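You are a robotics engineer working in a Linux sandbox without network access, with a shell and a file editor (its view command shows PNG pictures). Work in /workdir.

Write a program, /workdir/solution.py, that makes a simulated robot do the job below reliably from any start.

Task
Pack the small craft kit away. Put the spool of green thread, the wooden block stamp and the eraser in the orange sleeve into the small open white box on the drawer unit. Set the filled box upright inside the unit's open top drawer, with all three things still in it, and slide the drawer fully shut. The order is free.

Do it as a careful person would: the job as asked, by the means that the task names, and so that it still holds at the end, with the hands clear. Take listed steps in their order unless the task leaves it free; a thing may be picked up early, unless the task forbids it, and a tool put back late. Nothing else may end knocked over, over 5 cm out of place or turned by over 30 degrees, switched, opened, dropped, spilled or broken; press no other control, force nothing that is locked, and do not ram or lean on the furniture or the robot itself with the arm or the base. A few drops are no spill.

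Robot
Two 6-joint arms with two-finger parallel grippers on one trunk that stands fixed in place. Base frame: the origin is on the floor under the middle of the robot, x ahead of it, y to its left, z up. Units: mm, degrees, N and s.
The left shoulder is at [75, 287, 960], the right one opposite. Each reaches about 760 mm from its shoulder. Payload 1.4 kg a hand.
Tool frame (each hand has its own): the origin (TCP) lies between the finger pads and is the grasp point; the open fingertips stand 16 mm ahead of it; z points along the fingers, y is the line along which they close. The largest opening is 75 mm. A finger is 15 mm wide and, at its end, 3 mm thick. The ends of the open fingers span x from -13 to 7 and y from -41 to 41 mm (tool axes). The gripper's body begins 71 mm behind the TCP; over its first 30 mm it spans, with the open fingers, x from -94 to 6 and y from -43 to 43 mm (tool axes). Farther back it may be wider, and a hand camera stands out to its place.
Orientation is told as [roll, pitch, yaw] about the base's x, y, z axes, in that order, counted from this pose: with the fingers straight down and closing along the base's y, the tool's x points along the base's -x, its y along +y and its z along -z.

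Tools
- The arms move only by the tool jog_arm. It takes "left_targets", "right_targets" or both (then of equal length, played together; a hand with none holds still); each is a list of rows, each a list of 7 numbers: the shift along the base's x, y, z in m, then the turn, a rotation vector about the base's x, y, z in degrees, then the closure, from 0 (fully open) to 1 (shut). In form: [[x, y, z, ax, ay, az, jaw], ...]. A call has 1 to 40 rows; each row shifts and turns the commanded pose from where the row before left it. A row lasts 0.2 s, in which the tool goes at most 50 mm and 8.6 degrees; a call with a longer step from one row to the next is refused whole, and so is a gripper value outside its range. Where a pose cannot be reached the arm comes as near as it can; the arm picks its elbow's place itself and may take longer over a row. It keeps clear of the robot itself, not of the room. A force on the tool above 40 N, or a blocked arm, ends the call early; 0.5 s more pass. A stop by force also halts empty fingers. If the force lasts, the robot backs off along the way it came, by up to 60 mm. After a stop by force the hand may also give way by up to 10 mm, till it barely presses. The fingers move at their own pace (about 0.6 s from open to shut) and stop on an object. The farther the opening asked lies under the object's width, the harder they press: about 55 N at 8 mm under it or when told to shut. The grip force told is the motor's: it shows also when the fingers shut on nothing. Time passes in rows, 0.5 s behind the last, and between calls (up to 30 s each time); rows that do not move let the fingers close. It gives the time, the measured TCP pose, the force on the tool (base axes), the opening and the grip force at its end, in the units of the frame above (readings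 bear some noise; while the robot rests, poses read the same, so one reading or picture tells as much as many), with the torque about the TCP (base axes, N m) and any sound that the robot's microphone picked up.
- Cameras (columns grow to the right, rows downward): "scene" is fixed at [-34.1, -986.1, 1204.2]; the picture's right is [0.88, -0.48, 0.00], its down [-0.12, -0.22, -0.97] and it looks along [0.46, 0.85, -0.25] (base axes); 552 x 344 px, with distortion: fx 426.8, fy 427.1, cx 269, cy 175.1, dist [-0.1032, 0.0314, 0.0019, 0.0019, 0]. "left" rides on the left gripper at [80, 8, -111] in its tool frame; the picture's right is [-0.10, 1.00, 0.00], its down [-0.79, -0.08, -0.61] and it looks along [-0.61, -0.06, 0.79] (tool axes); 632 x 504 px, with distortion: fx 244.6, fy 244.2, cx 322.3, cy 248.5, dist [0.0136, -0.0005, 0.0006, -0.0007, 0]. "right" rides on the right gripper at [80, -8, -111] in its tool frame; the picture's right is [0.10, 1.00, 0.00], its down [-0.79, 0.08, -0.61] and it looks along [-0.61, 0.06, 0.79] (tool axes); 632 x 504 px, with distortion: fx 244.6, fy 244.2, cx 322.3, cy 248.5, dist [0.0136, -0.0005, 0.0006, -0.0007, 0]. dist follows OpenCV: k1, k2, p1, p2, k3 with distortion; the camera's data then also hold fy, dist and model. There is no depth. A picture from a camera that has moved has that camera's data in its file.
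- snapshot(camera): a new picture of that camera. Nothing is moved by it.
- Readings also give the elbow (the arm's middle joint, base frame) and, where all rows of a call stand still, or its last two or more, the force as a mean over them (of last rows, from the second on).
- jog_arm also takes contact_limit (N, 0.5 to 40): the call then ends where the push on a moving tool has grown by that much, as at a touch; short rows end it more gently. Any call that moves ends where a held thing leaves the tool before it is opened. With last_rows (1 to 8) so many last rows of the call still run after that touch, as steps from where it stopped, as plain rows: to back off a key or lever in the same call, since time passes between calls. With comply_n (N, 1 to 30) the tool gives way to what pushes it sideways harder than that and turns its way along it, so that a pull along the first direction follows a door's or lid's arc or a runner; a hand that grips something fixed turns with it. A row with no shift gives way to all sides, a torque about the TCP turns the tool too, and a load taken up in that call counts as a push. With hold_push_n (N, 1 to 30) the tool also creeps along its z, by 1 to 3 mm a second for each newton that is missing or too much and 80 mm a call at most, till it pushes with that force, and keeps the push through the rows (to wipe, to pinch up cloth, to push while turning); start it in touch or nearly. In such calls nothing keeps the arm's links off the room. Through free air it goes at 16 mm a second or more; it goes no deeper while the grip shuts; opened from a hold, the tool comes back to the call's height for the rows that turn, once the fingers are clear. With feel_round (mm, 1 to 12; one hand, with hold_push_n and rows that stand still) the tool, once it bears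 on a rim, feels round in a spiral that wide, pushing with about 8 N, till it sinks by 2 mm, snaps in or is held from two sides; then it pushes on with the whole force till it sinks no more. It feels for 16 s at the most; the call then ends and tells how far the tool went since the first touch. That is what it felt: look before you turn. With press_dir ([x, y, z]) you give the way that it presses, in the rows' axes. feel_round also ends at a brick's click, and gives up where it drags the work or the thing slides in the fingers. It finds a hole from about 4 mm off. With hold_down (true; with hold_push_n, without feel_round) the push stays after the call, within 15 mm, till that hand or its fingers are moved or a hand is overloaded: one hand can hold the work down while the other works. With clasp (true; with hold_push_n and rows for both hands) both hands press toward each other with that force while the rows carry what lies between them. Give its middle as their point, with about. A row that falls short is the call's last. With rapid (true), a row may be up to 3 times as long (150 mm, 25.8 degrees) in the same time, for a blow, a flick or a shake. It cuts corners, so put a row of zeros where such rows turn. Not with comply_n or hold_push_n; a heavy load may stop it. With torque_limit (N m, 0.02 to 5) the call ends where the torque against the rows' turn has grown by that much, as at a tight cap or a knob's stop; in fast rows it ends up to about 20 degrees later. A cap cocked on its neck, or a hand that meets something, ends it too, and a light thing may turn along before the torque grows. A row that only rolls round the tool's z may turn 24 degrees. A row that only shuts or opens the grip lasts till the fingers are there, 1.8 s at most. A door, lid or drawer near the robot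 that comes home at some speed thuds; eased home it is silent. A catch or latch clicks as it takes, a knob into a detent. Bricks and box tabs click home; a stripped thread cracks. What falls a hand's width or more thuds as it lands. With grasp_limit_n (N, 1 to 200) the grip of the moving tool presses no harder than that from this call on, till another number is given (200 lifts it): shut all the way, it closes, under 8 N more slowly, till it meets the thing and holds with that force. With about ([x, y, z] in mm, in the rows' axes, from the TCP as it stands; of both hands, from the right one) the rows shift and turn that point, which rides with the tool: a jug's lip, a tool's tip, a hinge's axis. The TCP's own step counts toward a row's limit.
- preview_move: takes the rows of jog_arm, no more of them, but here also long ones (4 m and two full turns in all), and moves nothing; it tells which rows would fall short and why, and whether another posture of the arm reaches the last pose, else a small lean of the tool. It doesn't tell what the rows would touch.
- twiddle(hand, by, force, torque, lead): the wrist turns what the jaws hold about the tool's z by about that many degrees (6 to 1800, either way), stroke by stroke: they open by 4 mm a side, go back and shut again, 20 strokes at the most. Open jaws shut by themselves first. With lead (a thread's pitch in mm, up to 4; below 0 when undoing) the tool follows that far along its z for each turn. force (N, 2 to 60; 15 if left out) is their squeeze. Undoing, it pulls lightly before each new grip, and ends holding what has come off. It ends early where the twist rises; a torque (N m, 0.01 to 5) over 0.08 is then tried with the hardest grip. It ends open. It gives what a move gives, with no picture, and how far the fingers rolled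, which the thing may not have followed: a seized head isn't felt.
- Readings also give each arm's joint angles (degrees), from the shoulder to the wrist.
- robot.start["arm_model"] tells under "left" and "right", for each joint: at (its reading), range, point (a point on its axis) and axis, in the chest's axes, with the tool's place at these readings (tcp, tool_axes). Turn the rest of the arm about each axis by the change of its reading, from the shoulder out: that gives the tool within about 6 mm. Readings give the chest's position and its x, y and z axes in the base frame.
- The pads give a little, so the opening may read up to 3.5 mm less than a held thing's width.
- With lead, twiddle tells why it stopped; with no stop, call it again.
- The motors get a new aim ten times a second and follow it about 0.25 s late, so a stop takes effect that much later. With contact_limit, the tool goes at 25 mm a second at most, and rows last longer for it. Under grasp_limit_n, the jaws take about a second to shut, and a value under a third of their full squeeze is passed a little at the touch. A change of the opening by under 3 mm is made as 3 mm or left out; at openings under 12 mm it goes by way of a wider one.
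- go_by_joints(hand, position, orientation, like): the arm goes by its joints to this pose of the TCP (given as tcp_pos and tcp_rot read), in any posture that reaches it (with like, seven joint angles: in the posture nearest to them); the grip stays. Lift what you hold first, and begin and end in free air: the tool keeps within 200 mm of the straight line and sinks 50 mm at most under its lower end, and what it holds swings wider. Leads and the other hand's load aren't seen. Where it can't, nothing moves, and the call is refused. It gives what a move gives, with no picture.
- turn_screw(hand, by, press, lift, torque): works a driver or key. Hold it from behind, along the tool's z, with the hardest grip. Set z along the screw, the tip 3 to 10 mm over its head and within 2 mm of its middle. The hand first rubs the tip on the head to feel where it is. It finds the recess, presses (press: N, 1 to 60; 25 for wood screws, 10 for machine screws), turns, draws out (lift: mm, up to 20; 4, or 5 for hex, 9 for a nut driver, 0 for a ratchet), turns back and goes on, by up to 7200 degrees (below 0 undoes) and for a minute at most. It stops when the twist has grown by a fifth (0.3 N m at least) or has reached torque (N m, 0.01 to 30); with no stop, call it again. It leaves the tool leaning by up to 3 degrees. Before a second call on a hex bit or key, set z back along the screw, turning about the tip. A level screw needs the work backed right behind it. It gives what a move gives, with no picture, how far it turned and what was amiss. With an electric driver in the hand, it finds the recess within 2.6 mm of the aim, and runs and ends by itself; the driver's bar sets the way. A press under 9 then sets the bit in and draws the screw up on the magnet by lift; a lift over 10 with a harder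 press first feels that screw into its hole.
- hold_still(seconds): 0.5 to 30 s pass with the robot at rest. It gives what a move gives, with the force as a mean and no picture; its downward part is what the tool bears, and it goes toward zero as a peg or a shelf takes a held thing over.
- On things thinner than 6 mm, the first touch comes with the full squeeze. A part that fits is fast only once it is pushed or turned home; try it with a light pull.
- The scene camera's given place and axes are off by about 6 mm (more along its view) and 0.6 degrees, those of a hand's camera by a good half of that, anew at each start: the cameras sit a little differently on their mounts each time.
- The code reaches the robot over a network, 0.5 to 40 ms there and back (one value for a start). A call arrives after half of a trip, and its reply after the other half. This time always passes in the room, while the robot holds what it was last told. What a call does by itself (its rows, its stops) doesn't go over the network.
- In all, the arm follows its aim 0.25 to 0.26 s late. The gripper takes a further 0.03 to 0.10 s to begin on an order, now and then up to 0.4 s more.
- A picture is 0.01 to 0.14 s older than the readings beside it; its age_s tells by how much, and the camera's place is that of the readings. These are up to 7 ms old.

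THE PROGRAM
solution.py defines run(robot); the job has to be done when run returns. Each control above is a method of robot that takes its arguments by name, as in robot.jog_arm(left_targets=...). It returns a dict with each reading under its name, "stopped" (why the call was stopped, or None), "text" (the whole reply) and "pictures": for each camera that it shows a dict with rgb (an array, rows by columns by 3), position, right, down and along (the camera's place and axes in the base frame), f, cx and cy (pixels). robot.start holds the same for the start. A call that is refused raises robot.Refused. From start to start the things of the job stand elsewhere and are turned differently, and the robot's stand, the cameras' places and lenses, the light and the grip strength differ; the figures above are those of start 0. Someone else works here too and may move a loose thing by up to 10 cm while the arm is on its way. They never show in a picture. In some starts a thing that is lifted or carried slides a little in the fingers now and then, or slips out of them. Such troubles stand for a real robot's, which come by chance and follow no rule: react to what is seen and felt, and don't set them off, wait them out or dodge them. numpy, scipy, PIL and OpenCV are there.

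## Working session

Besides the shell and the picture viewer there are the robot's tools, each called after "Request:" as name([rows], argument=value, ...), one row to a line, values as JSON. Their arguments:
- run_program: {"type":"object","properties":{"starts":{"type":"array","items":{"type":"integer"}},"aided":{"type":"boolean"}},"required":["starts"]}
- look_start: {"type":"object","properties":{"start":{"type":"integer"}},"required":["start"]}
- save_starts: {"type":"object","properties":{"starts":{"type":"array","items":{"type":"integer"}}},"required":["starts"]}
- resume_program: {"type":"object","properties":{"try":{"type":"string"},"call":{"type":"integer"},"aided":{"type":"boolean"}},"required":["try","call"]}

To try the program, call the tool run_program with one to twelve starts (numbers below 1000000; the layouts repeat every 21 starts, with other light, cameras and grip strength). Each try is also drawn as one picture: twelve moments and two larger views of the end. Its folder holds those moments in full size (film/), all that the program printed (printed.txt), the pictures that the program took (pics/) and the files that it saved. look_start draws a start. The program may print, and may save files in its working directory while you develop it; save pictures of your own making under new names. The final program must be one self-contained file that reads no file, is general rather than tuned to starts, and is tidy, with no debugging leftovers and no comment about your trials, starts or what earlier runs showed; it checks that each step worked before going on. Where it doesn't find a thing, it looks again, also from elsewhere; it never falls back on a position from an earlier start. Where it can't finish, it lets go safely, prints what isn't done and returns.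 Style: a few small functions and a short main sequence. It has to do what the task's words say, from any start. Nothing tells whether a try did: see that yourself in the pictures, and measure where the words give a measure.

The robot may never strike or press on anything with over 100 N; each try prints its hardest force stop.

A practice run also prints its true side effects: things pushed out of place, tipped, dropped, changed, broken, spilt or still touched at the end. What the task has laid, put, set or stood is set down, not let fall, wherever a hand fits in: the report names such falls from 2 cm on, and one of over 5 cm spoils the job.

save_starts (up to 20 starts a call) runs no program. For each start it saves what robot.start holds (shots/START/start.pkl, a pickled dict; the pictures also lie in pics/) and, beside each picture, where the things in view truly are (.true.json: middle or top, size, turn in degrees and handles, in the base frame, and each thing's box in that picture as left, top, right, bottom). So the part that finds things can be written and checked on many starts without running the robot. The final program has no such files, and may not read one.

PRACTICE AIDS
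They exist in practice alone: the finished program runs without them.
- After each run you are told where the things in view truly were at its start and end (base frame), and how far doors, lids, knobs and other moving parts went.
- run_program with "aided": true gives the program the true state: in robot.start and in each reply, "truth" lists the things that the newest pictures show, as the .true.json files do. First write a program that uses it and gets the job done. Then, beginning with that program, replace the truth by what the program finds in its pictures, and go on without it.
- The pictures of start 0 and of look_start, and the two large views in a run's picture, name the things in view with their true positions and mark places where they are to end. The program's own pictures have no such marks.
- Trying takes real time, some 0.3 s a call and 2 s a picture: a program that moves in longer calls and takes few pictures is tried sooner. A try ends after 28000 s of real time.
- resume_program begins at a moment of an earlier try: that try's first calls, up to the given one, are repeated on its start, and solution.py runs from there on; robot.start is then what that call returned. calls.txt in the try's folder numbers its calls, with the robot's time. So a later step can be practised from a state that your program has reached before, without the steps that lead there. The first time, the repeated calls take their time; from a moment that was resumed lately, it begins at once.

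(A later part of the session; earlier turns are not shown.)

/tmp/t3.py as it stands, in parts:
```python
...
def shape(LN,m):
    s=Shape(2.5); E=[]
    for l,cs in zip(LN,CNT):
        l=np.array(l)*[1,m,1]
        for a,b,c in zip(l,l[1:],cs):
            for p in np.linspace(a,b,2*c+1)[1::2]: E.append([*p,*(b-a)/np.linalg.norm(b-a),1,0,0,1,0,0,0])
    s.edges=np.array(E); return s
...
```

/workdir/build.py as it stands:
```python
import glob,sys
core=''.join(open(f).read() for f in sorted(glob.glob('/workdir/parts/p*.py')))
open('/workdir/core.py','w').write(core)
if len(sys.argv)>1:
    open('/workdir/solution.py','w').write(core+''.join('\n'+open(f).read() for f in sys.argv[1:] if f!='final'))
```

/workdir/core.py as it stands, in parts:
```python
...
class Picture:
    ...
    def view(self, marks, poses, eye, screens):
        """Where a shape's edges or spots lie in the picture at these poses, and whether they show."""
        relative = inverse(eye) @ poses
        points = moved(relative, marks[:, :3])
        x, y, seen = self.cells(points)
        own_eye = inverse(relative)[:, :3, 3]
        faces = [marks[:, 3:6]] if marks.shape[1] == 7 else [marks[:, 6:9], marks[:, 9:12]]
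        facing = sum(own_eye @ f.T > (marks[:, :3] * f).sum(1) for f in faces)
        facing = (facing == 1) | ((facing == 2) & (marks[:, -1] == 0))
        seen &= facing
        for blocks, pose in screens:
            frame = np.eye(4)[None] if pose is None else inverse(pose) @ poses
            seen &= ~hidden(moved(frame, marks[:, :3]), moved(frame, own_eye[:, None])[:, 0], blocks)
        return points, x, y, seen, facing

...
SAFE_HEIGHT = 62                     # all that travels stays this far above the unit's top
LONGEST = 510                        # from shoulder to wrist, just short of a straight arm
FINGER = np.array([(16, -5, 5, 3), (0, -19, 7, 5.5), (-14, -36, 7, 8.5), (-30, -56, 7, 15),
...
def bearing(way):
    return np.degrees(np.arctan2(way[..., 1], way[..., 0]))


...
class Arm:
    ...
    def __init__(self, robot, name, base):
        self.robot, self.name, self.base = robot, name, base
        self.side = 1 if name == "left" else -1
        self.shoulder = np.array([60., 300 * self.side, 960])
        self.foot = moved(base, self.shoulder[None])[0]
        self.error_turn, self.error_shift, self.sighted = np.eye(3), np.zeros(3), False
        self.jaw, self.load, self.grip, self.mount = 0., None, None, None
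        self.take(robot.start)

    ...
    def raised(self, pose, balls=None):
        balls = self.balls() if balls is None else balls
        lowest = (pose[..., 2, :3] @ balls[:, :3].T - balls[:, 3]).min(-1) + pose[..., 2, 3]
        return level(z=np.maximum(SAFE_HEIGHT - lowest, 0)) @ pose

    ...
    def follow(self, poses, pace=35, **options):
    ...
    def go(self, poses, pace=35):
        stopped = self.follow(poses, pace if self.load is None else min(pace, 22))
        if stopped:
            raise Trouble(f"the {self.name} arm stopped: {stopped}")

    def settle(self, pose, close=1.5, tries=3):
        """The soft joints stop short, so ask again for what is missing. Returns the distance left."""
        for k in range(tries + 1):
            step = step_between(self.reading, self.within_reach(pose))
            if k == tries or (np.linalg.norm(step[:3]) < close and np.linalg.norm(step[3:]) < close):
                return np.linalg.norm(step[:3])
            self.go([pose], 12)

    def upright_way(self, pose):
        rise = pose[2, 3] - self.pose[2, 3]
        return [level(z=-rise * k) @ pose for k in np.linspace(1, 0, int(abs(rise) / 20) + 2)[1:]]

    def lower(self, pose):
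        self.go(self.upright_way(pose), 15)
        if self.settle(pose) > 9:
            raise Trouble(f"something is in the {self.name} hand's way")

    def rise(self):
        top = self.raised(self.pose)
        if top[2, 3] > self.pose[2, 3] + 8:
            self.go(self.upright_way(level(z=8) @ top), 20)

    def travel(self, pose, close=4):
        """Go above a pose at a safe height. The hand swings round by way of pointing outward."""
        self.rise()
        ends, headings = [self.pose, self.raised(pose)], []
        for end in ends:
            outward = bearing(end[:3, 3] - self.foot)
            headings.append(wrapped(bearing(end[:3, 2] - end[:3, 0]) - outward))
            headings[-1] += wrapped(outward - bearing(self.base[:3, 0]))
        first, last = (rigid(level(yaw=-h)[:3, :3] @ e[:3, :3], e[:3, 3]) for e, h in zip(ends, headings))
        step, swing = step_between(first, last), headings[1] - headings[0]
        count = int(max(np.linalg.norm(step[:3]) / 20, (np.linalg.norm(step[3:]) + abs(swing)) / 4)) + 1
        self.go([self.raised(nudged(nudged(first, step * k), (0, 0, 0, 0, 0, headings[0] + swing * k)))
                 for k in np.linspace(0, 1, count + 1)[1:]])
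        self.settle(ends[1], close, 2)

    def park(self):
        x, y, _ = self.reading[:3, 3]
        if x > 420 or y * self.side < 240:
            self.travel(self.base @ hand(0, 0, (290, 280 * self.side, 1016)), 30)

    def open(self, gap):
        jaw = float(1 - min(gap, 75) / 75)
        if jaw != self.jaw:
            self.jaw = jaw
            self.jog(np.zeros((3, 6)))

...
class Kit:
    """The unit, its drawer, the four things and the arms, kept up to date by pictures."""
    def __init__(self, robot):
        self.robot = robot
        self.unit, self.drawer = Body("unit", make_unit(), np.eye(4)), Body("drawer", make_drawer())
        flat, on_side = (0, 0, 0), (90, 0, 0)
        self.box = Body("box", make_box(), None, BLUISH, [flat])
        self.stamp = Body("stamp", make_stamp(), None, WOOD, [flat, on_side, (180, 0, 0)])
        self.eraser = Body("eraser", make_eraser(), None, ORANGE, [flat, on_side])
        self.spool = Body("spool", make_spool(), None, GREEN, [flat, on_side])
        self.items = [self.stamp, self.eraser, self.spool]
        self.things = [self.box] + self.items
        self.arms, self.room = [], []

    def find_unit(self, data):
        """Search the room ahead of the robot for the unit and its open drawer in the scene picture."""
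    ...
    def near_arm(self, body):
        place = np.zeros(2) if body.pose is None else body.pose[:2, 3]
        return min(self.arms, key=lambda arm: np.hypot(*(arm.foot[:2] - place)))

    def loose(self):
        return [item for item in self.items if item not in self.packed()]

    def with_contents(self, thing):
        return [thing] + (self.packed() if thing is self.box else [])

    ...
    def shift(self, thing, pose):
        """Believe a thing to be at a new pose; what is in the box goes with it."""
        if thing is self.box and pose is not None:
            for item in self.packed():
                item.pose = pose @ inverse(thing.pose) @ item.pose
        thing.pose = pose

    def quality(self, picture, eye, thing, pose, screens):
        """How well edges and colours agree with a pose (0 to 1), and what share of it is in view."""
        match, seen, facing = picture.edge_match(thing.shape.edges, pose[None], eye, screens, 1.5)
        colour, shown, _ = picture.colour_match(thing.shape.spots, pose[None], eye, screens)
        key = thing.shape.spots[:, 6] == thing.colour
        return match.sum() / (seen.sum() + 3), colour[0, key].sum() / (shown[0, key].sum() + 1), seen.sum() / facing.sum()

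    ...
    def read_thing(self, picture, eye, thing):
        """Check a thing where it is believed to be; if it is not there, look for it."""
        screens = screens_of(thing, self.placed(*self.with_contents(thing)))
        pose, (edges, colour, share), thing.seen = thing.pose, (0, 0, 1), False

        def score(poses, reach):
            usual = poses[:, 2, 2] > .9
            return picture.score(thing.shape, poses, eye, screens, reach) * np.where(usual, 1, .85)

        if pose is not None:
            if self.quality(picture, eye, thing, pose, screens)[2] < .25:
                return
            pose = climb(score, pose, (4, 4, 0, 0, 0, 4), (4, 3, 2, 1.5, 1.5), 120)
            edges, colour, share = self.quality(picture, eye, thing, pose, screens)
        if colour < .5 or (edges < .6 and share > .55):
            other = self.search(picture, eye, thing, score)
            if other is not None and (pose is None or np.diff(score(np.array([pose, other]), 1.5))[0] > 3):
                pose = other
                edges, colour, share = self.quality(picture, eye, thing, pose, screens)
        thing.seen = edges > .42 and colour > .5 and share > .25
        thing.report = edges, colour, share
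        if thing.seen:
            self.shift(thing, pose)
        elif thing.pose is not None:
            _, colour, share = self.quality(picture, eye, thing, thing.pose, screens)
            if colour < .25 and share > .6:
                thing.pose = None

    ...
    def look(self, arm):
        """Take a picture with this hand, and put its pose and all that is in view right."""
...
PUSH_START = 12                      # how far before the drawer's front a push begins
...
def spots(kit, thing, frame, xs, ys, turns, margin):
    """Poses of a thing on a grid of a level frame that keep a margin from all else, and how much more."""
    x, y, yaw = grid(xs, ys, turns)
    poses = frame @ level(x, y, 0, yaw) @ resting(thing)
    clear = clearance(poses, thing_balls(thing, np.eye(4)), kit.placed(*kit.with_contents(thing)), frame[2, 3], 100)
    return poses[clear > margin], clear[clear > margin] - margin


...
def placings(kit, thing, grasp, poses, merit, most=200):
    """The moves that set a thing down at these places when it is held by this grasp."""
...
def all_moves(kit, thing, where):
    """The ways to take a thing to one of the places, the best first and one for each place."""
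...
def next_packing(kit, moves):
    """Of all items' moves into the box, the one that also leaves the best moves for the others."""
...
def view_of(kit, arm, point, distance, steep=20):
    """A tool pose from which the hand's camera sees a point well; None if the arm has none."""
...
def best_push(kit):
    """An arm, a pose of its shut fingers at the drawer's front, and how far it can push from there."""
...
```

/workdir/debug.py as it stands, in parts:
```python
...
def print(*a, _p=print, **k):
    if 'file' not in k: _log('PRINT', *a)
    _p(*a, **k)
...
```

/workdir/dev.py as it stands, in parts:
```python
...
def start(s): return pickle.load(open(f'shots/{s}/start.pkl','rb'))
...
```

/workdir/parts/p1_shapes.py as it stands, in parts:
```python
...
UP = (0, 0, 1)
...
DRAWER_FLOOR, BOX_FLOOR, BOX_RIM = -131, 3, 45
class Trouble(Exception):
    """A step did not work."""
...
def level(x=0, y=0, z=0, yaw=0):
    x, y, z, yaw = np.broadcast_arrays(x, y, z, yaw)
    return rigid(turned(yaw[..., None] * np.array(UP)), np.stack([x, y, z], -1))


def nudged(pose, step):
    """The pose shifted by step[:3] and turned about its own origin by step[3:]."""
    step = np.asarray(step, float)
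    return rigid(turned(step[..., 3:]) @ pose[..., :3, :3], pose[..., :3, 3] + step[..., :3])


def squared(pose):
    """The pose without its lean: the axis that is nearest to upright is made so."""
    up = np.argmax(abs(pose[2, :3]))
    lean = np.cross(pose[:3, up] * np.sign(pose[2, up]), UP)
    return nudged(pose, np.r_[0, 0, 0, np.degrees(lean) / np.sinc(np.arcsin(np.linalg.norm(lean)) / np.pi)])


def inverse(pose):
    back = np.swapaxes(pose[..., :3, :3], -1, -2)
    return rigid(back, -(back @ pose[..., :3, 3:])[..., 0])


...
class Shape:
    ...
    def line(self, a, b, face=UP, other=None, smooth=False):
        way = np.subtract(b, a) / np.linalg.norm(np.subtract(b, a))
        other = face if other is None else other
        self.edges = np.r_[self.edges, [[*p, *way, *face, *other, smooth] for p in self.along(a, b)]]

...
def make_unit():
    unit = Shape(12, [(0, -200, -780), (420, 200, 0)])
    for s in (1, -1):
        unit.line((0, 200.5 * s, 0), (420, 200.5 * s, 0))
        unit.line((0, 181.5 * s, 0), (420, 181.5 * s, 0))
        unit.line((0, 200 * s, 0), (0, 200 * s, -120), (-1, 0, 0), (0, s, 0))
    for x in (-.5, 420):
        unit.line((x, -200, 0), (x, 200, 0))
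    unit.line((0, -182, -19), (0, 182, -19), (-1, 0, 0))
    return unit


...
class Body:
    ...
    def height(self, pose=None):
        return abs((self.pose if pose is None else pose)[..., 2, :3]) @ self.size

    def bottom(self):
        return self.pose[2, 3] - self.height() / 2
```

```bash
cd /workdir && ls runs/008_start0 | head -20; head -c 7000 runs/008_start0/log.txt; cat > m.py <<'E'
import sys,glob,cv2,numpy as np
d=glob.glob(f'/workdir/runs/{int(sys.argv[1]):03d}_*')[0]
ims=[cv2.imread(f'{d}/look{int(n):02d}.jpg') for n in sys.argv[2:]]
c=2 if len(ims)<=4 else 3
while len(ims)%c: ims.append(ims[0]*0)
im=np.vstack([np.hstack(ims[i:i+c]) for i in range(0,len(ims),c)])
if c==3: im=cv2.resize(im,None,fx=.75,fy=.75,interpolation=cv2.INTER_AREA)
cv2.imwrite('/workdir/viz/a.png',im)
E
python m.py 8 1 2 3 4 5 6
```

```text
calls.txt
film
film.png
log.txt
look01.jpg
look01.pkl
look02.jpg
look02.pkl
look03.jpg
look03.pkl
look04.jpg
look04.pkl
look05.jpg
look05.pkl
look06.jpg
look06.pkl
look07.jpg
look07.pkl
look08.jpg
look08.pkl
[    6|   6]   #1 jog l n10 d[ 32.7 185.1  -0.3] r0 -> [ 289.7  279.8 1015.3] F[ 0.1 -1.9 -0.5] gap 75.0 
[   10|   8]   #2 jog r n16 d[211.4  54.9 -20.7] r46 -> [ 498.5 -109.1 1000.9] F[-2.1  0.   1.7] gap 75.0 
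[   10|  10] LOOK 1 r (-33,-82,219 t39 h24) corr[ 3.5 -9.8 -2.  -0.5  1.   0.4] box+[8 10 9](205,30,22 y15)e(3,1,0 y0) sta+[9 10 10](32,-28,14 y166)e(1,-1,0 y-1) era+[6 9 10](163,171,6 y142)e(-14,16,0 y5) spo+[8 7 10](169,-85,22 y6)e(1,-1,0 y0) dr-242
[   10|  11] CARRY stamp nearer right from (28,-27,17 t25 h-14) w32 gap60 g0 to (31,-160,17 t25 h-0) v-1 c10
[   14|  13]   #4 jog r n3 d[0. 0. 0.] r0 -> [ 499.3 -109.6 1000.8] F[0.4 0.8 1.6] gap 60.0 
[   18|  14]   #5 jog r n14 d[  60.6   55.4 -140.2] r41 -> [560.9 -55.7 860.9] F[-11.7  -7.   -1.8] gap 60.0 
[   18|  17] LOOK 2 r (31,-31,78 t24 h-13) corr[ 2.  -2.9 -0.5  0.1  0.3 -0.4] box+[8 10 5](206,30,22 y16)e(4,1,0 y1) sta+[8 10 10](40,-50,14 y166)e(-7,22,0 y-2) era+[9 10 10](180,156,6 y137)e(3,1,0 y0) spo+[8 7 10](169,-85,22 y4)e(1,-1,0 y0) dr-242
[   18|  17] PRINT Starting afresh: the stamp lies elsewhere now
[   18|  18] CARRY stamp nearer right from (36,-49,17 t25 h-14) w32 gap60 g0 to (31,-160,17 t25 h-0) v-1 c10
[   22|  19]   #7 jog r n1 d[  4.6 -17.8   0.2] r1 -> [559.5 -72.4 843.3] F[ 8.2  4.4 -0.5] gap 60.0 
[   22|  19]   #8 jog r n2 d[ 6.  -1.1 17.8] r2 -> [567.5 -72.1 865.1] F[-5.9 -3.6 -3.6] gap 60.0 
[   23|  20]   #9 jog r n1 d[-2.  -1.4 -4. ] r1 -> [566.3 -74.3 861.9] F[8.5 5.1 2. ] gap 60.0 
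[   23|  22] LOOK 3 r (35,-47,79 t25 h-14) corr[-1.2  2.4 -0.4  0.1  0.1  0.2] box+[8 10 5](207,28,22 y15)e(5,-1,0 y-0) sta+[8 10 10](57,-93,14 y168)e(1,-1,0 y-0) era+[8 10 10](180,156,6 y137)e(3,1,0 y0) spo+[8 7 10](169,-84,22 y4)e(1,-0,0 y0) dr-242
[   23|  22] PRINT Starting afresh: the stamp lies elsewhere now
[   23|  23] CARRY stamp nearer right from (53,-92,17 t25 h-12) w32 gap60 g0 to (31,-160,17 t25 h-0) v-1 c10
[   27|  24]   #11 jog r n3 d[ 17.3 -44.8  -0.4] r2 -> [ 584.4 -119.6  861.2] F[12.2  5.4  0.1] gap 60.0 
[   27|  26] LOOK 4 r (53,-92,78 t25 h-13) corr[-0.7 -0.4 -0.3  0.   0.1 -0.1] box+[7 10 6](206,32,22 y15)e(4,3,0 y0) sta+[7 10 10](58,-93,14 y167)e(2,-1,0 y-1) era+[9 9 8](181,156,6 y137)e(4,1,0 y-0) spo+[8 7 10](169,-85,22 y4)e(1,-1,0 y0) dr-242
[   29|  27]   #13 jog r n1 d[0.  0.5 0.6] r0 -> [ 583.9 -120.1  861.4] F[-1.1 -0.1 -1.6] gap 60.0 
[   31|  28]   #14 jog r n8 d[  0.5   1.  -61.1] r0 -> [ 588.9 -117.1  819.2] F[0.6 1.4 2. ] gap 60.0 
[   32|  28]   #15 jog r n2 d[ -4.5  -2.  -18.9] r2 -> [ 582.9 -118.6  799.2] F[-9.2 -4.3  1.4] gap 60.0 
[   33|  29]   #16 jog r n1 d[ 1.5 -0.5  1.1] r0 -> [ 583.4 -119.5  799.7] F[-7.3 -2.9  1.4] gap 60.0 
[   33|  29]  lower to (53,-92,17 t25 h-13) left [ 1.   0.4  0.6  0.1 -0.5  0.1]
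[   33|  30] LOOK 5 r (53,-93,17 t25 h-13) corr[ 0.5 -0.4  0.9  0.1 -0.1  0. ] box+[8 9 4](208,33,22 y15)e(6,4,0 y-0) sta+[6 8 10](58,-93,14 y167)e(2,-1,0 y-1) era+[8 8 6](182,156,6 y138)e(5,1,0 y1) spo+[8 7 9](170,-85,22 y4)e(2,-1,0 y0) dr-242
[   35|  31]   #18 jog r n1 d[ 0.6  0.7 -0.3] r1 -> [ 583.7 -119.4  799.7] F[-0.5  0.   2.7] gap 60.0 
[   35|  31]  lower to (53,-92,17 t25 h-13) left [ 0.3  0.6 -0.3  0.1 -0.2  0.2]
[   36|  32]   #19 jog r n3 d[0. 0. 0.] r0 -> [ 585.9 -118.3  800.1] F[3.3 1.5 2.6] gap 31.2 
[   38|  32]   #20 jog r n4 d[ 0. -0. 70.] r0 -> [ 583.3 -119.3  850.8] F[-4.5 -2.5 -2.5] gap 31.2 
[   38|  33]   #21 jog r n1 d[ 0.  -0.  19.3] r0 -> [ 583.9 -119.5  873.9] F[-9.9 -3.7 -2.9] gap 31.2 
[   40|  34]   #22 jog r n4 d[-23.7 -66.8 -11.8] r13 -> [ 559.7 -186.7  861.5] F[ 8.3  3.1 -0.3] gap 31.2 
[   40|  35] LOOK 6 r (29,-159,79 t25 h-0) corr[-1.4  1.5 -0.7  0.1 -0.1 -0. ] box+[8 7 8](207,31,22 y15)e(5,2,0 y-0) sta+[7 8 4](33,-160,73 y177)e(3,-2,-1 y-2) era+[8 9 10](181,157,6 y138)e(4,2,0 y1) spo-[7 5 3](170,-85,22 y4)e(2,-1,0 y0) dr-242
[   41|  37]   #24 jog r n1 d[ 1.6 -0.5  1.9] r3 -> [ 560.2 -187.6  861.8] F[ 7.5  2.6 -0.2] gap 31.2 
[   43|  38]   #25 jog r n6 d[  1.1   0.4 -48.3] r0 -> [ 564.3 -185.8  828.3] F[ 1.7 -0.3  1.1] gap 31.2 
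[   44|  38]   #26 jog r n2 d[ -3.   -1.4 -14.8] r1 -> [ 560.9 -187.4  813.3] F[-0.6  0.3  2.9] gap 31.2 
[   44|  38]  lower to (30,-159,31 t25 h3) left [0.4 0.3 0.2 0.2 0.  0.1]
[   44|  40] LOOK 7 r (33,-161,29 t25 h3) corr[ 3.  -1.5 -1.2  0.2 -0.4  0.3] box+[8 8 5](206,31,22 y15)e(4,2,0 y-0) sta+[8 8 4](40,-161,23 y180)e(8,-2,-4 y-3) era+[9 9 9](181,156,6 y139)e(4,1,0 y2) spo-(170,-85,22 y4)e(2,-1,0 y0) dr-242
[   46|  41]   #28 jog r n1 d[ -4.5   0.9 -10. ] r0 -> [ 557.3 -187.1  802.9] F[-4.7 -1.   1.3] gap 31.2 
[   46|  41]  lower to (28,-160,19 t25 h3) left [-0.9  0.5  0.4 -0.1 -0.   0. ]
[   47|  42]   #29 jog r n3 d[0. 0. 0.] r0 -> [ 557.4 -187.6  803.4] F[ 0.9  0.5 -0.1] gap 41.2 
[   49|  42]   #30 jog r n4 d[ 0.  -0.  67.5] r0 -> [ 553.6 -188.1  855.1] F[ 0.4 -0.8 -2.1] gap 41.2 
[   49|  44] LOOK 8 r (24,-163,70 t24 h3) corr[-1.3 -1.  -0.6  0.   0.  -0.3] box+[8 8 5](206,31,22 y16)e(4,2,0 y1) sta+[6 9 10](28,-162,14 y0)e(0,-2,1 y0) era+[8 10 9](181,156,6 y138)e(4,1,0 y1) spo-(170,-85,22 y4)e(2,-1,0 y0) dr-242
[   49|  44] CARRY eraser nearer left from (176,160,13 t60 h-42) w22 gap50 g-1 to (33,-76,13 t60 h0) v-4 c10
[   51|  45]   #32 jog r n1 d[ 0.  -0.  16.5] r0 -> [ 553.6 -188.4  870.5] F[ 4.   0.1 -2.7] gap 41.2 
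[   55|  46]   #33 jog r n16 d[-267.8  -79.6  150.3] r24 -> [ 291.  -267.7 1030.8] F[-1.8  0.9 -0.8] gap 41.2 
[   59|  48]   #34 jog l n18 d[ 218.6 -230.6  -20. ] r49 -> [505.9  51.8 999.2] F[ 0.3  1.  -0.1] gap 75.0 
[   59|  50] LOOK 9 l (-22,91,210 t37 h-27) corr[ 9.8  3.  -9.6  0.6  3.4  0.6] box+[8 8 9](205,31,22 y14)e(3,2,0 y-1) sta+[8 10 10](29,-160,14 y1)e(1,-0,1 y1) era+[8 10 10](178,156,6 y136)e(1,1,0 y-1) spo+[8 7 10](169,-83,22 y2)e(1,1,0 y0) dr-242
[   62|  51]   #36 jog l n3 d[0. 0. 0.] r0 -> [506.3  51.3 999.5] F[-2.7  1.1 -1.1] gap 50.0 
[   64|  52]   #37 jog l n12 d[ 195.7   66.4 -116.8] r27 -> [704.  113.4 886.8] F[-13.6   1.6   0.5] gap 50.0 
[   65|  52]   #38 jog l n1 d[-2.   4.3 -4.1] r1 -> [703.8 116.9 884.5] F[ 4.6 -1.2  1.1] gap 50.0 
[   65|  54] LOOK 10 l (177,150,91 t60 h-45) corr[ 1.5 -9.2 -3.8 -0.   0.8 -1.1] box+[7 7 9](202,34,22 y15)e(-0,5,0 y0) sta+[7 9 6](29,-156,14 y2)e(1,4,1 y2) era+[8 9 9](179,157,6 y137)e(2,2,0 y0) spo-[6 4 7](169,-83,22 y2)e(1,1,0 y0) dr-242
[   67|  55]   #40 jog l n1 d[-2.4 10.9  2. ] r2 -> [694.5 128.2 859.5] F[11.4 -1.8 -1.6] gap 50.0 
[   68|  56]   #41 jog l n3 d[ 6.9 -0.4 27. ] r3 -> [702.5 129.1 889.8] F[ 7.9 -2.  -1.6] gap 50.0 
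[   69|  56]   #42 jog l n1 d[-1.1 -1.3 -3.3] r1 -> [702.6 128.9 889.2] F[ 4.7 -0.8 -1.1] gap 50.0 
[   72|  57]   #43 jog l n10 d[ -1.2  -1.1 -82.8] r0 -> [705.3 127.3 829.9] F[-7.4  1.4  3.1] gap 50.0 
[   73|  57]   #44 jog l n2 d[ -3.9   0.5 -23.5] r2 -> [701.9 128.5 806.4] F[-9.3  1.8  2.7] gap 50.0 
[   73|  57]  lower to (174,161,13 t60 h-43) left [-0.5 -0.7  0.  -0.1  0.2 -0.3]
[   73|  59] LOOK 11 l (174,166,13 t60 h-42) corr[-0.4  4.2  0.3 -0.4  0.2  0.3] box+[9
```

View /workdir/viz/a.png

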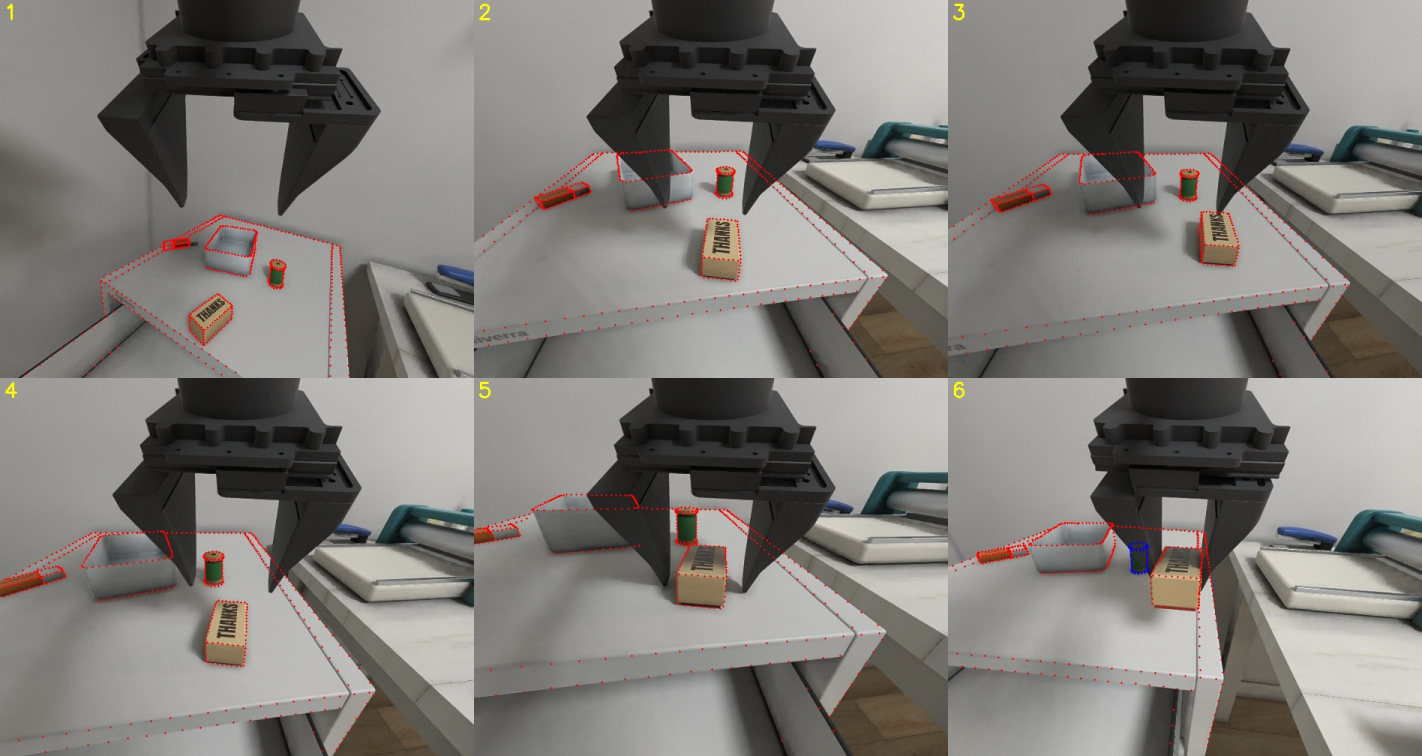

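```bash
cd /workdir && tail -c +6900 runs/008_start0/log.txt | head -c 3800; python m.py 8 10 11 12 13
```

```text
.1  0.2 -0.3]
[   73|  59] LOOK 11 l (174,166,13 t60 h-42) corr[-0.4  4.2  0.3 -0.4  0.2  0.3] box+[9 8 8](204,32,22 y14)e(2,3,0 y-1) sta+[7 8 6](28,-156,14 y180)e(0,4,1 y-0) era-[8 0 10] spo-[7 5 6](169,-83,22 y2)e(1,1,0 y0) dr-242
[   73|  59] PRINT Starting afresh: the eraser is not where it was
[   75|  60]   #46 jog l n5 d[ 0.   0.  88.6] r0 -> [697.  129.3 870.7] F[ 3.5 -0.8 -4. ] gap 50.0 
[   76|  61]   #47 jog l n1 d[ 0.   0.  19.9] r0 -> [699.6 130.5 891.6] F[-2.8  0.1 -2.8] gap 50.0 
[   82|  63]   #48 jog l n26 d[-420.5  151.7  137.5] r71 -> [ 279.6  278.1 1040.5] F[ 3.5 -1.6  2.9] gap 50.0 
[   83|  63]   #49 jog r n3 d[0. 0. 0.] r0 -> [ 289.6 -268.3 1031.3] F[ 0.5  0.1 -1.2] gap 75.0 
[   87|  65]   #50 jog r n17 d[256.6 191.5 -74.8] r46 -> [542.6 -79.1 958. ] F[-7.4 -2.6 -1.9] gap 75.0 
[   87|  67] LOOK 12 r (12,-54,176 t39 h23) corr[ 0.6  0.4  2.6 -1.  -0.1 -0.1] box+[8 10 9](205,31,22 y16)e(3,2,0 y1) sta-(28,-156,14 y180)e(0,4,1 y-0) era+[9 9 10](179,156,6 y138)e(2,1,0 y1) spo+[8 7 10](169,-84,22 y1)e(1,-0,0 y0) dr-242
[   87|  68] CARRY eraser nearer left from (175,160,15 t50 h-42) w22 gap50 g-1 to (33,-76,15 t50 h0) v-4 c10
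[   93|  70]   #52 jog r n17 d[-257.4 -189.3   60.1] r45 -> [ 292.5 -262.8 1015.9] F[4.4 0.4 2.6] gap 75.0 
[   99|  72]   #53 jog l n25 d[ 423.  -155.4 -171.3] r64 -> [698.8 122.  868. ] F[ 3.  -0.8  0.5] gap 50.0 
[  100|  73]   #54 jog l n1 d[3.8 0.7 1.2] r1 -> [705.2 122.5 879.3] F[-16.4   3.1  -0.3] gap 50.0 
[  100|  73]   #55 jog l n1 d[ -2.6   0.2 -10.1] r1 -> [702.5 123.1 869.7] F[-16.5   2.3   0. ] gap 50.0 
[  100|  75] LOOK 13 l (173,158,78 t50 h-42) corr[-2.  -3.1  1.5  0.4 -0.4 -0. ] box+[8 7 8](206,29,22 y15)e(4,0,0 y-0) sta+[7 8 6](30,-157,14 y177)e(2,3,1 y-3) era+[8 9 10](179,157,6 y137)e(2,2,0 y-0) spo+[7 6 7](169,-80,22 y35)e(1,4,0 y0) dr-242
[  103|  76]   #57 jog l n1 d[ 1.6  3.5 -2. ] r1 -> [702.6 127.  863.3] F[-14.5   1.6  -0.1] gap 50.0 
[  104|  76]   #58 jog l n1 d[ 1.5 -0.4  4.4] r1 -> [705.  125.  865.5] F[12.8 -2.   0.7] gap 50.0 
[  104|  77]   #59 jog l n1 d[-0.9  1.6  2.2] r0 -> [703.4 127.3 860.5] F[ 7.6 -1.9  0.7] gap 50.0 
[  106|  78]   #60 jog l n6 d[  0.7  -0.7 -54.3] r1 -> [706.  127.1 817.8] F[ 5.3 -1.   1.5] gap 50.0 
[  107|  78]   #61 jog l n1 d[ -1.9  -0.5 -11.6] r1 -> [704.4 127.2 806.7] F[-0.4  0.2  1.6] gap 50.0 
[  107|  78]  lower to (174,161,15 t50 h-43) left [-0.3 -0.6 -0.5  0.1  0.4 -0.1]
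[  107|  80] LOOK 14 l (177,161,15 t50 h-43) corr[ 1.7 -0.2 -0.4  0.1  0.4 -0.2] box+[8 8 6](204,27,22 y12)e(2,-2,0 y-3) sta+[7 10 7](29,-156,14 y178)e(1,4,1 y-2) era-[7 0 10] spo+[7 6 4](169,-80,22 y34)e(1,4,0 y0) dr-242
[  107|  80] PRINT Starting afresh: the eraser is not where it was
[  109|  81]   #63 jog l n4 d[ 0.   0.  69.4] r0 -> [701.3 127.8 854.5] F[-3.9  0.8 -1.4] gap 50.0 
[  110|  81]   #64 jog l n2 d[ 0.   0.  22.2] r0 -> [703.  127.3 891.3] F[-8.3  0.9 -1.8] gap 50.0 
[  116|  84]   #65 jog l n24 d[-423.6  158.2  136.6] r66 -> [ 283.4  286.3 1024.8] F[ 4.9 -2.5  2.9] gap 50.0 
[  120|  86]   #66 jog r n16 d[253.1 185.7 -62. ] r45 -> [538.  -81.6 955.1] F[-6.9 -3.2 -2.2] gap 75.0 
[  120|  88] LOOK 15 r (8,-57,172 t39 h24) corr[ 0.  -0.5 -0.6  0.  -0.  -0.1] box+[8 10 9](205,31,22 y16)e(3,2,0 y1) sta+[8 9 3](29,-161,14 y0)e(1,-1,1 y0) era+[9 10 10](180,156,6 y138)e(3,1,0 y1) spo+[8 7 10](169,-85,22 y38)e(1,-1,0 y0) dr-242
[  120|  88] CARRY eraser nearer left from (175,160,13 t60 h-42) w22 gap50 g-1 to (33,-96,13 t60 h-0) v-4 c10
[  126|  91]   #68 jog r n17 d[-252.8 -186.2   63.6] r45 -> [ 291.2 -263.8 1016.2] F[4.1 1.3 2.9] gap 75.0 
[  131|  94]   #69 jog l n26 d[ 419.7 -160.2 -139.8] r73 -> [697.8 123.7 891.2] F[-13.1   2.    1.4] gap 50.0 
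[  132|  95]   #70 jog l n1 d[ 5.3  2.4 -6.2] r1 -> [703.1 125.7 885.8] F[-14.6   1.6   0.6] gap 
```

View /workdir/viz/a.png

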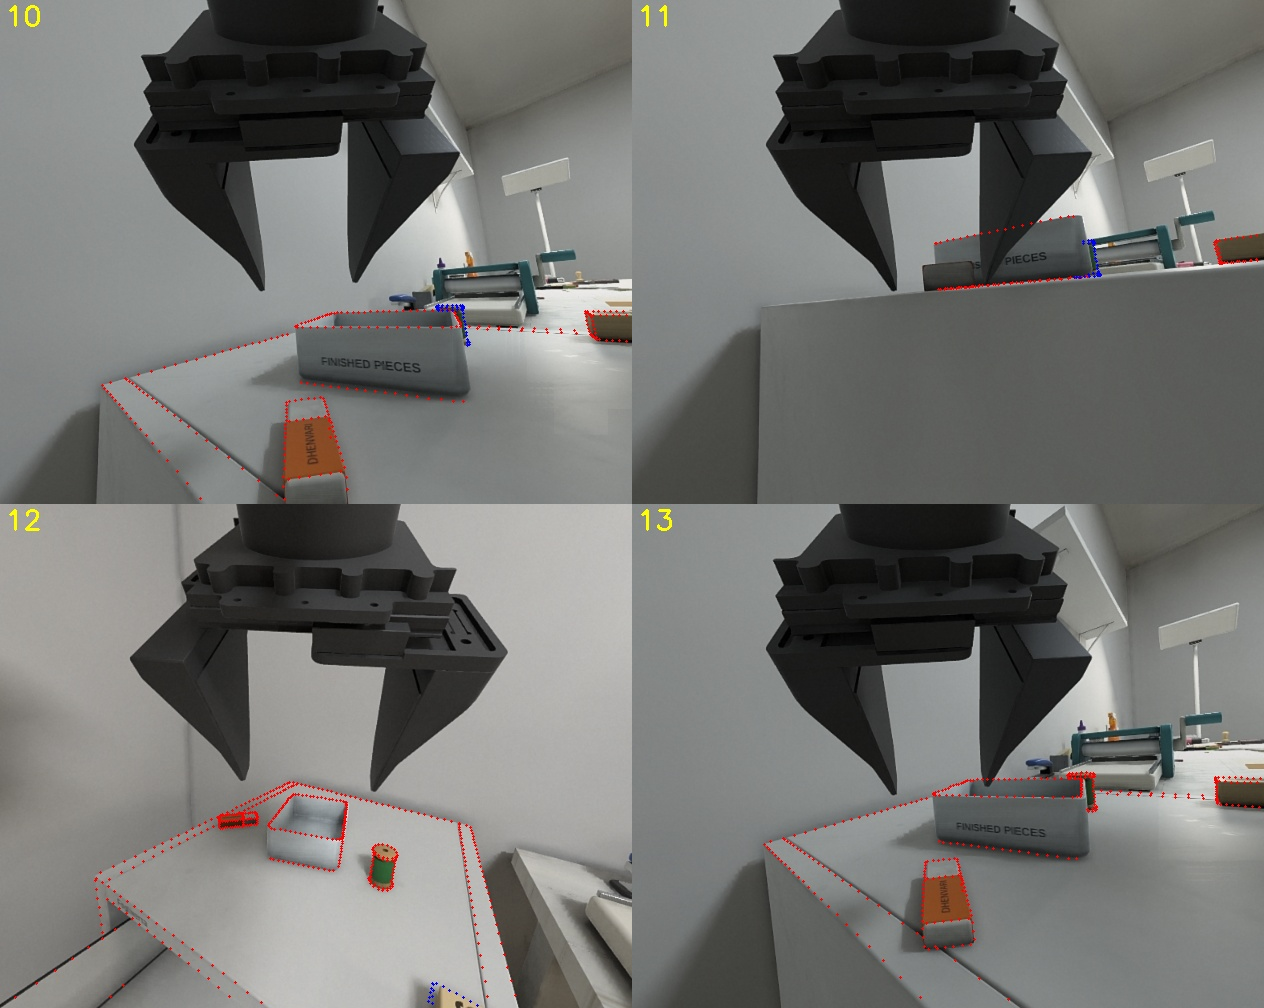

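```bash
cd /workdir && cat > ed.py <<'E'
def sub(f,a,b,n=1):
    f='/workdir/parts/'+{1:'p1_shapes',2:'p2_vision',3:'p3_arm',4:'p4_kit',5:'p5_plan',6:'p6_task'}[f]+'.py'
    s=open(f).read(); assert a in s,(f,a); open(f,'w').write(s.replace(a,b,n))
E
python - <<'E'
from ed import sub
sub(1,'''        unit.line((0, 200.5 * s, 0), (420, 200.5 * s, 0))''','''        unit.line((0, 200.5 * s, 0), (420, 200.5 * s, 0), UP, (0, s, 0))''')
sub(1,'''    for x in (-.5, 420):
        unit.line((x, -200, 0), (x, 200, 0))''','''    unit.line((-.5, -200, 0), (-.5, 200, 0), UP, (-1, 0, 0))
    unit.line((420, -200, 0), (420, 200, 0))''')
sub(2,'''        faces = [marks[:, 3:6]] if marks.shape[1] == 7 else [marks[:, 6:9], marks[:, 9:12]]
        facing = sum(own_eye @ f.T > (marks[:, :3] * f).sum(1) for f in faces)''','''        faces, least = [marks[:, 6:9], marks[:, 9:12]], 0
        if marks.shape[1] == 7:
            faces, least = [marks[:, 3:6]], .15 * np.linalg.norm(own_eye, axis=1)[:, None]
        facing = sum(own_eye @ f.T > (marks[:, :3] * f).sum(1) + least for f in faces)''')
sub(4,'''        key = thing.shape.spots[:, 6] == thing.colour
        return match.sum() / (seen.sum() + 3), colour[0, key].sum() / (shown[0, key].sum() + 1), seen.sum() / facing.sum()''','''        key = shown[0] & (thing.shape.spots[:, 6] == thing.colour)
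        return match.sum() / (seen.sum() + 3), (colour[0, key].sum() + 1) / (key.sum() + 2), seen.sum() / facing.sum()''')
sub(4,'''        thing.seen = edges > .42 and colour > .5 and share > .25
        thing.report = edges, colour, share
        if thing.seen:
''','''        thing.seen = edges > .42 and colour >= .5 and edges + colour > 1.1 and share > .25
        thing.report = edges, colour, share
        if thing.seen:
            if thing is not self.eraser and thing.pose is not None and pose[:3, 0] @ thing.pose[:3, 0] < 0:
                pose = nudged(pose, (0, 0, 0, 0, 0, 180))
''')
sub(4,"self.arms, self.room = [], []","self.arms, self.room, self.busy = [], [], None")
sub(3,'''        self.go(self.upright_way(pose), 15)
        if self.settle(pose) > 9:
            raise Trouble(f"something is in the {self.name} hand's way")

    def rise(self):
        top = self.raised(self.pose)
        if top[2, 3] > self.pose[2, 3] + 8:
            self.go(self.upright_way(level(z=8) @ top), 20)
''','''        if self.pose[2, 3] > pose[2, 3] + 4:
            self.go(self.upright_way(pose), 15)
            if self.settle(pose, tries=1) > 12:
                raise Trouble(f"something is in the {self.name} hand's way")
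        self.settle(pose)

    def rise(self):
        top = self.raised(self.pose)
        for _ in range(3):
            if top[2, 3] > self.pose[2, 3] + 12:
                self.go(self.upright_way(level(z=18) @ top), 20)
''')
sub(3,'''        self.go([self.raised(nudged(nudged(first, step * k), (0, 0, 0, 0, 0, headings[0] + swing * k)))
                 for k in np.linspace(0, 1, count + 1)[1:]])
''','''        way = [self.raised(nudged(nudged(first, step * k), (0, 0, 0, 0, 0, headings[0] + swing * k)))
               for k in np.linspace(0, 1, count + 1)[1:]]
        self.go([level(z=SAG) @ between for between in way[:-1]] + way[-1:])
''')
sub(3,'''LONGEST = 510 ''','''SAG = 18                             # how far a soft arm may sink once it moves
LONGEST = 510 ''')
sub(3,"self.jaw, self.load, self.grip, self.mount = 0., None, None, None","self.jaw, self.mount = 0., None\n        self.load, self.grip, self.taken_at = None, None, None")
E
cat > parts/p6_task.py <<'E'


# ---------------------------------------------------------------- handling

def take_turn(kit, arm):
    """Move the other arm out of the way, and let this one get its bearings before its first task."""
    for other in kit.arms:
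        if other is not arm:
            other.park()
    kit.busy = arm
    if not arm.sighted:
        arm.travel(view_of(kit, arm, np.array([130, 0, 0]), 400, 38), 15)
        kit.look(arm)


def look_at(kit, point, distance, steep):
    for arm in kit.busy, *kit.arms:
        pose = view_of(kit, arm, np.array(point), distance, steep)
        if pose is not None:
            take_turn(kit, arm)
            arm.rise()
            arm.open(75)
            arm.travel(pose, 15)
            kit.look(arm)
            return


def find_things(kit):
    """Look from one side after another until every thing is found."""
    views = [((130, 0, 0), 330, 38), ((200, 110, 0), 260, 40), ((200, -110, 0), 260, 40), ((60, 120, 0), 240, 25),
             ((60, -120, 0), 240, 25), ((-110, 0, DRAWER_FLOOR), 330, 5), ((300, 0, 0), 300, 50)]
    if kit.box.pose is not None:
        views.insert(1, (kit.box.pose[:3, 3], 230, 0))
    for view in views:
        if any(thing.pose is None for thing in kit.things):
            look_at(kit, *view)
    missing = [thing.name for thing in kit.things if thing.pose is None]
    if missing:
        raise Trouble("not found: " + ", ".join(missing))


def home_in(kit, arm, aim, short):
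    """Take the hand down to the pose that aim tells, which is asked again after each look."""
    pose = aim()
    for _ in range(5):
        arm.travel(pose)
        for stop in (short, 0):
            kit.look(arm)
            pose, last = aim(), pose
            if np.linalg.norm((pose - last)[:3, 3]) + 40 * np.linalg.norm((pose - last)[:3, 1]) > 16:
                break
            if arm.pose[2, 3] > pose[2, 3] + short + 20:
                arm.settle(arm.raised(pose), 3, 2)
            arm.lower(level(z=stop) @ pose)
        else:
            return
    raise Trouble("the hand's aim keeps changing")


def drift(kit, thing, before):
    """The shift and turn of a thing from where it was seen before, which have to be small."""
    if thing.pose is None:
        raise Trouble(f"the {thing.name} is not where it was")
    turn = bearing((thing.pose @ inverse(before))[:3, 0])
    if thing is kit.spool and abs(thing.pose[2, 2]) > .7:
        turn = 0
    if np.linalg.norm((thing.pose - before)[:3, 3]) > 12 or abs(turn) > 12 or abs(thing.height() - thing.height(before)) > 3:
        raise Trouble(f"the {thing.name} lies elsewhere now")
    return level(*thing.pose[:3, 3], turn) @ level(*-before[:3, 3])


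def pick_up(kit, thing, grasp):
    arm, before = grasp.arm, thing.pose
    take_turn(kit, arm)
    arm.rise()
    arm.open(grasp.gap)
    home_in(kit, arm, lambda: drift(kit, thing, before) @ grasp.tool, 0)
    held = drift(kit, thing, before) @ grasp.tool @ grasp.grip
    arm.open(0)
    if abs(arm.gap - grasp.width + 1) > 5:
        arm.open(grasp.gap)
        raise Trouble(f"the fingers missed the {thing.name}")
    arm.load, arm.grip, arm.taken_at = thing, inverse(arm.pose) @ held, arm.pose
    arm.rise()


def holding(kit, arm):
    return arm.load.seen if arm.load is kit.box else arm.gap > 6


def release(kit, arm, room):
    kit.shift(arm.load, squared(arm.pose @ arm.grip))
    arm.load = None
    arm.open(arm.gap + 2 * np.clip(room, 4.5, 14))
    arm.rise()


def set_down(kit, thing, move, where):
    """Keep as near to the planned move as the grip and the places allow when they are seen afresh."""
    arm, frame = move.grasp.arm, kit.box if where is in_box else kit.unit
    planned, moves = inverse(frame.pose) @ move.tool, [move]

    def aim():
        if not holding(kit, arm) or frame.pose is None:
            raise Trouble(f"lost sight of the {thing.name} or its place")
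        grasp = move.grasp._replace(grip=inverse(arm.pose) @ squared(arm.pose @ arm.grip))
        poses, merit = where(kit, thing)
        off = np.linalg.norm((poses @ inverse(grasp.grip) - frame.pose @ planned)[:, :3], axis=1)
        moves[:] = placings(kit, thing, grasp, poses, merit - off @ (0, 10, 0, .25), 400)
        if not moves:
            raise Trouble(f"no room for the {thing.name}")
        moves.sort(key=lambda other: -other.value)
        return moves[0].tool

    home_in(kit, arm, aim, 12)
    release(kit, arm, moves[0].clear + 1)
    kit.shift(thing, moves[0].place)
    kit.look(arm)


def carry(kit, thing, move, where):
    pick_up(kit, thing, move.grasp)
    set_down(kit, thing, move, where)


def let_go(kit):
    """Put back what a hand still holds, forget where a lost thing was, and raise the hands."""
    for arm in kit.arms:
        if arm.load is not None:
            things = kit.with_contents(arm.load)
            kit.look(arm)
            if holding(kit, arm):
                try:
                    arm.travel(arm.taken_at)
                    arm.lower(arm.taken_at)
                except Trouble as trouble:
                    print("In putting back:", trouble)
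            release(kit, arm, 8)
            for thing in things:
                thing.pose = None
        arm.rise()


# ---------------------------------------------------------------- the job

def bring_nearer(kit, thing):
    moves = all_moves(kit, thing, nearer)
    if moves and np.linalg.norm((moves[0].place - thing.pose)[:3]) > 25:
        carry(kit, thing, moves[0], nearer)
        return True
    return False


def pack_one(kit, fetched):
    """Put one more item in the box, or else bring the box or an item to where that is easier."""
    moves = {item: all_moves(kit, item, in_box) for item in kit.loose()}
    item, move, value = next_packing(kit, moves)
    if value < -6 * len(moves) - 2:
        for thing in [kit.box] + [i for i in moves if not moves[i] or moves[i][0].value < -8]:
            if thing not in fetched and bring_nearer(kit, thing):
                fetched.append(thing)
                return
    if item is not None:
        carry(kit, item, move, in_box)
    fetched.clear()
    if item is None:
        raise Trouble("no way to pack the " + ", ".join(i.name for i in moves))


def stow_box(kit):
    moves = all_moves(kit, kit.box, in_drawer)
    if moves:
        carry(kit, kit.box, moves[0], in_drawer)
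    elif not bring_nearer(kit, kit.box):
        raise Trouble("no way to carry the box")


def pack(kit, fetched):
    """One step toward a filled box in the drawer. Tells whether that is reached."""
    take_turn(kit, kit.busy or kit.near_arm(kit.box))
    find_things(kit)
    if not kit.loose():
        look_at(kit, kit.box.pose[:3, 3], 230, 0)
        find_things(kit)
    if kit.loose():
        pack_one(kit, fetched)
    elif kit.box.bottom() > DRAWER_FLOOR + 10:
        stow_box(kit)
    else:
        return True
    return False


def shut_drawer(kit):
    push = best_push(kit)
    if push is None:
        raise Trouble("no way to push the drawer")
    arm, pose, way = push
    take_turn(kit, arm)
    arm.open(0)
    arm.travel(level(-PUSH_START) @ pose)
    kit.look(arm)
    arm.travel(level(-PUSH_START) @ pose, 2)
    arm.lower(level(-PUSH_START) @ pose)
    arm.follow([level(x) @ pose for x in np.arange(0, way - 15, 20)], 12)
    arm.follow([level(way + 12) @ pose], 4, contact_limit=15)
    kit.drawer.pose = level(min(kit.drawer.pose[0, 3] + (arm.pose - pose)[0, 3], 0))
    for thing in kit.things:
        thing.pose = None
    kit.things = []
    arm.go([level(-25) @ arm.pose], 15)
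    arm.rise()
    return kit.drawer.pose[0, 3] > -5


def persist(kit, step, tries, *args):
    """Repeat a step until it tells that its aim is reached, starting afresh after any trouble."""
    for _ in range(tries):
        try:
            if step(kit, *args):
                return
        except Trouble as trouble:
            print("Starting afresh:", trouble)
            let_go(kit)
    raise Trouble("too many attempts")


def run(robot):
    kit = Kit(robot)
    kit.find_unit(robot.start["pictures"]["scene"])
    persist(kit, pack, 16, [])
    persist(kit, shut_drawer, 4)
    for arm in kit.arms:
        arm.park()
E
python build.py debug.py; cat > lg.sh <<'E'
#!/bin/bash
grep -v ' jog ' /workdir/runs/$(printf %03d $1)_*/log.txt | cut -c1-${2:-260}
E
chmod +x lg.sh
```

```text
(no output)
```

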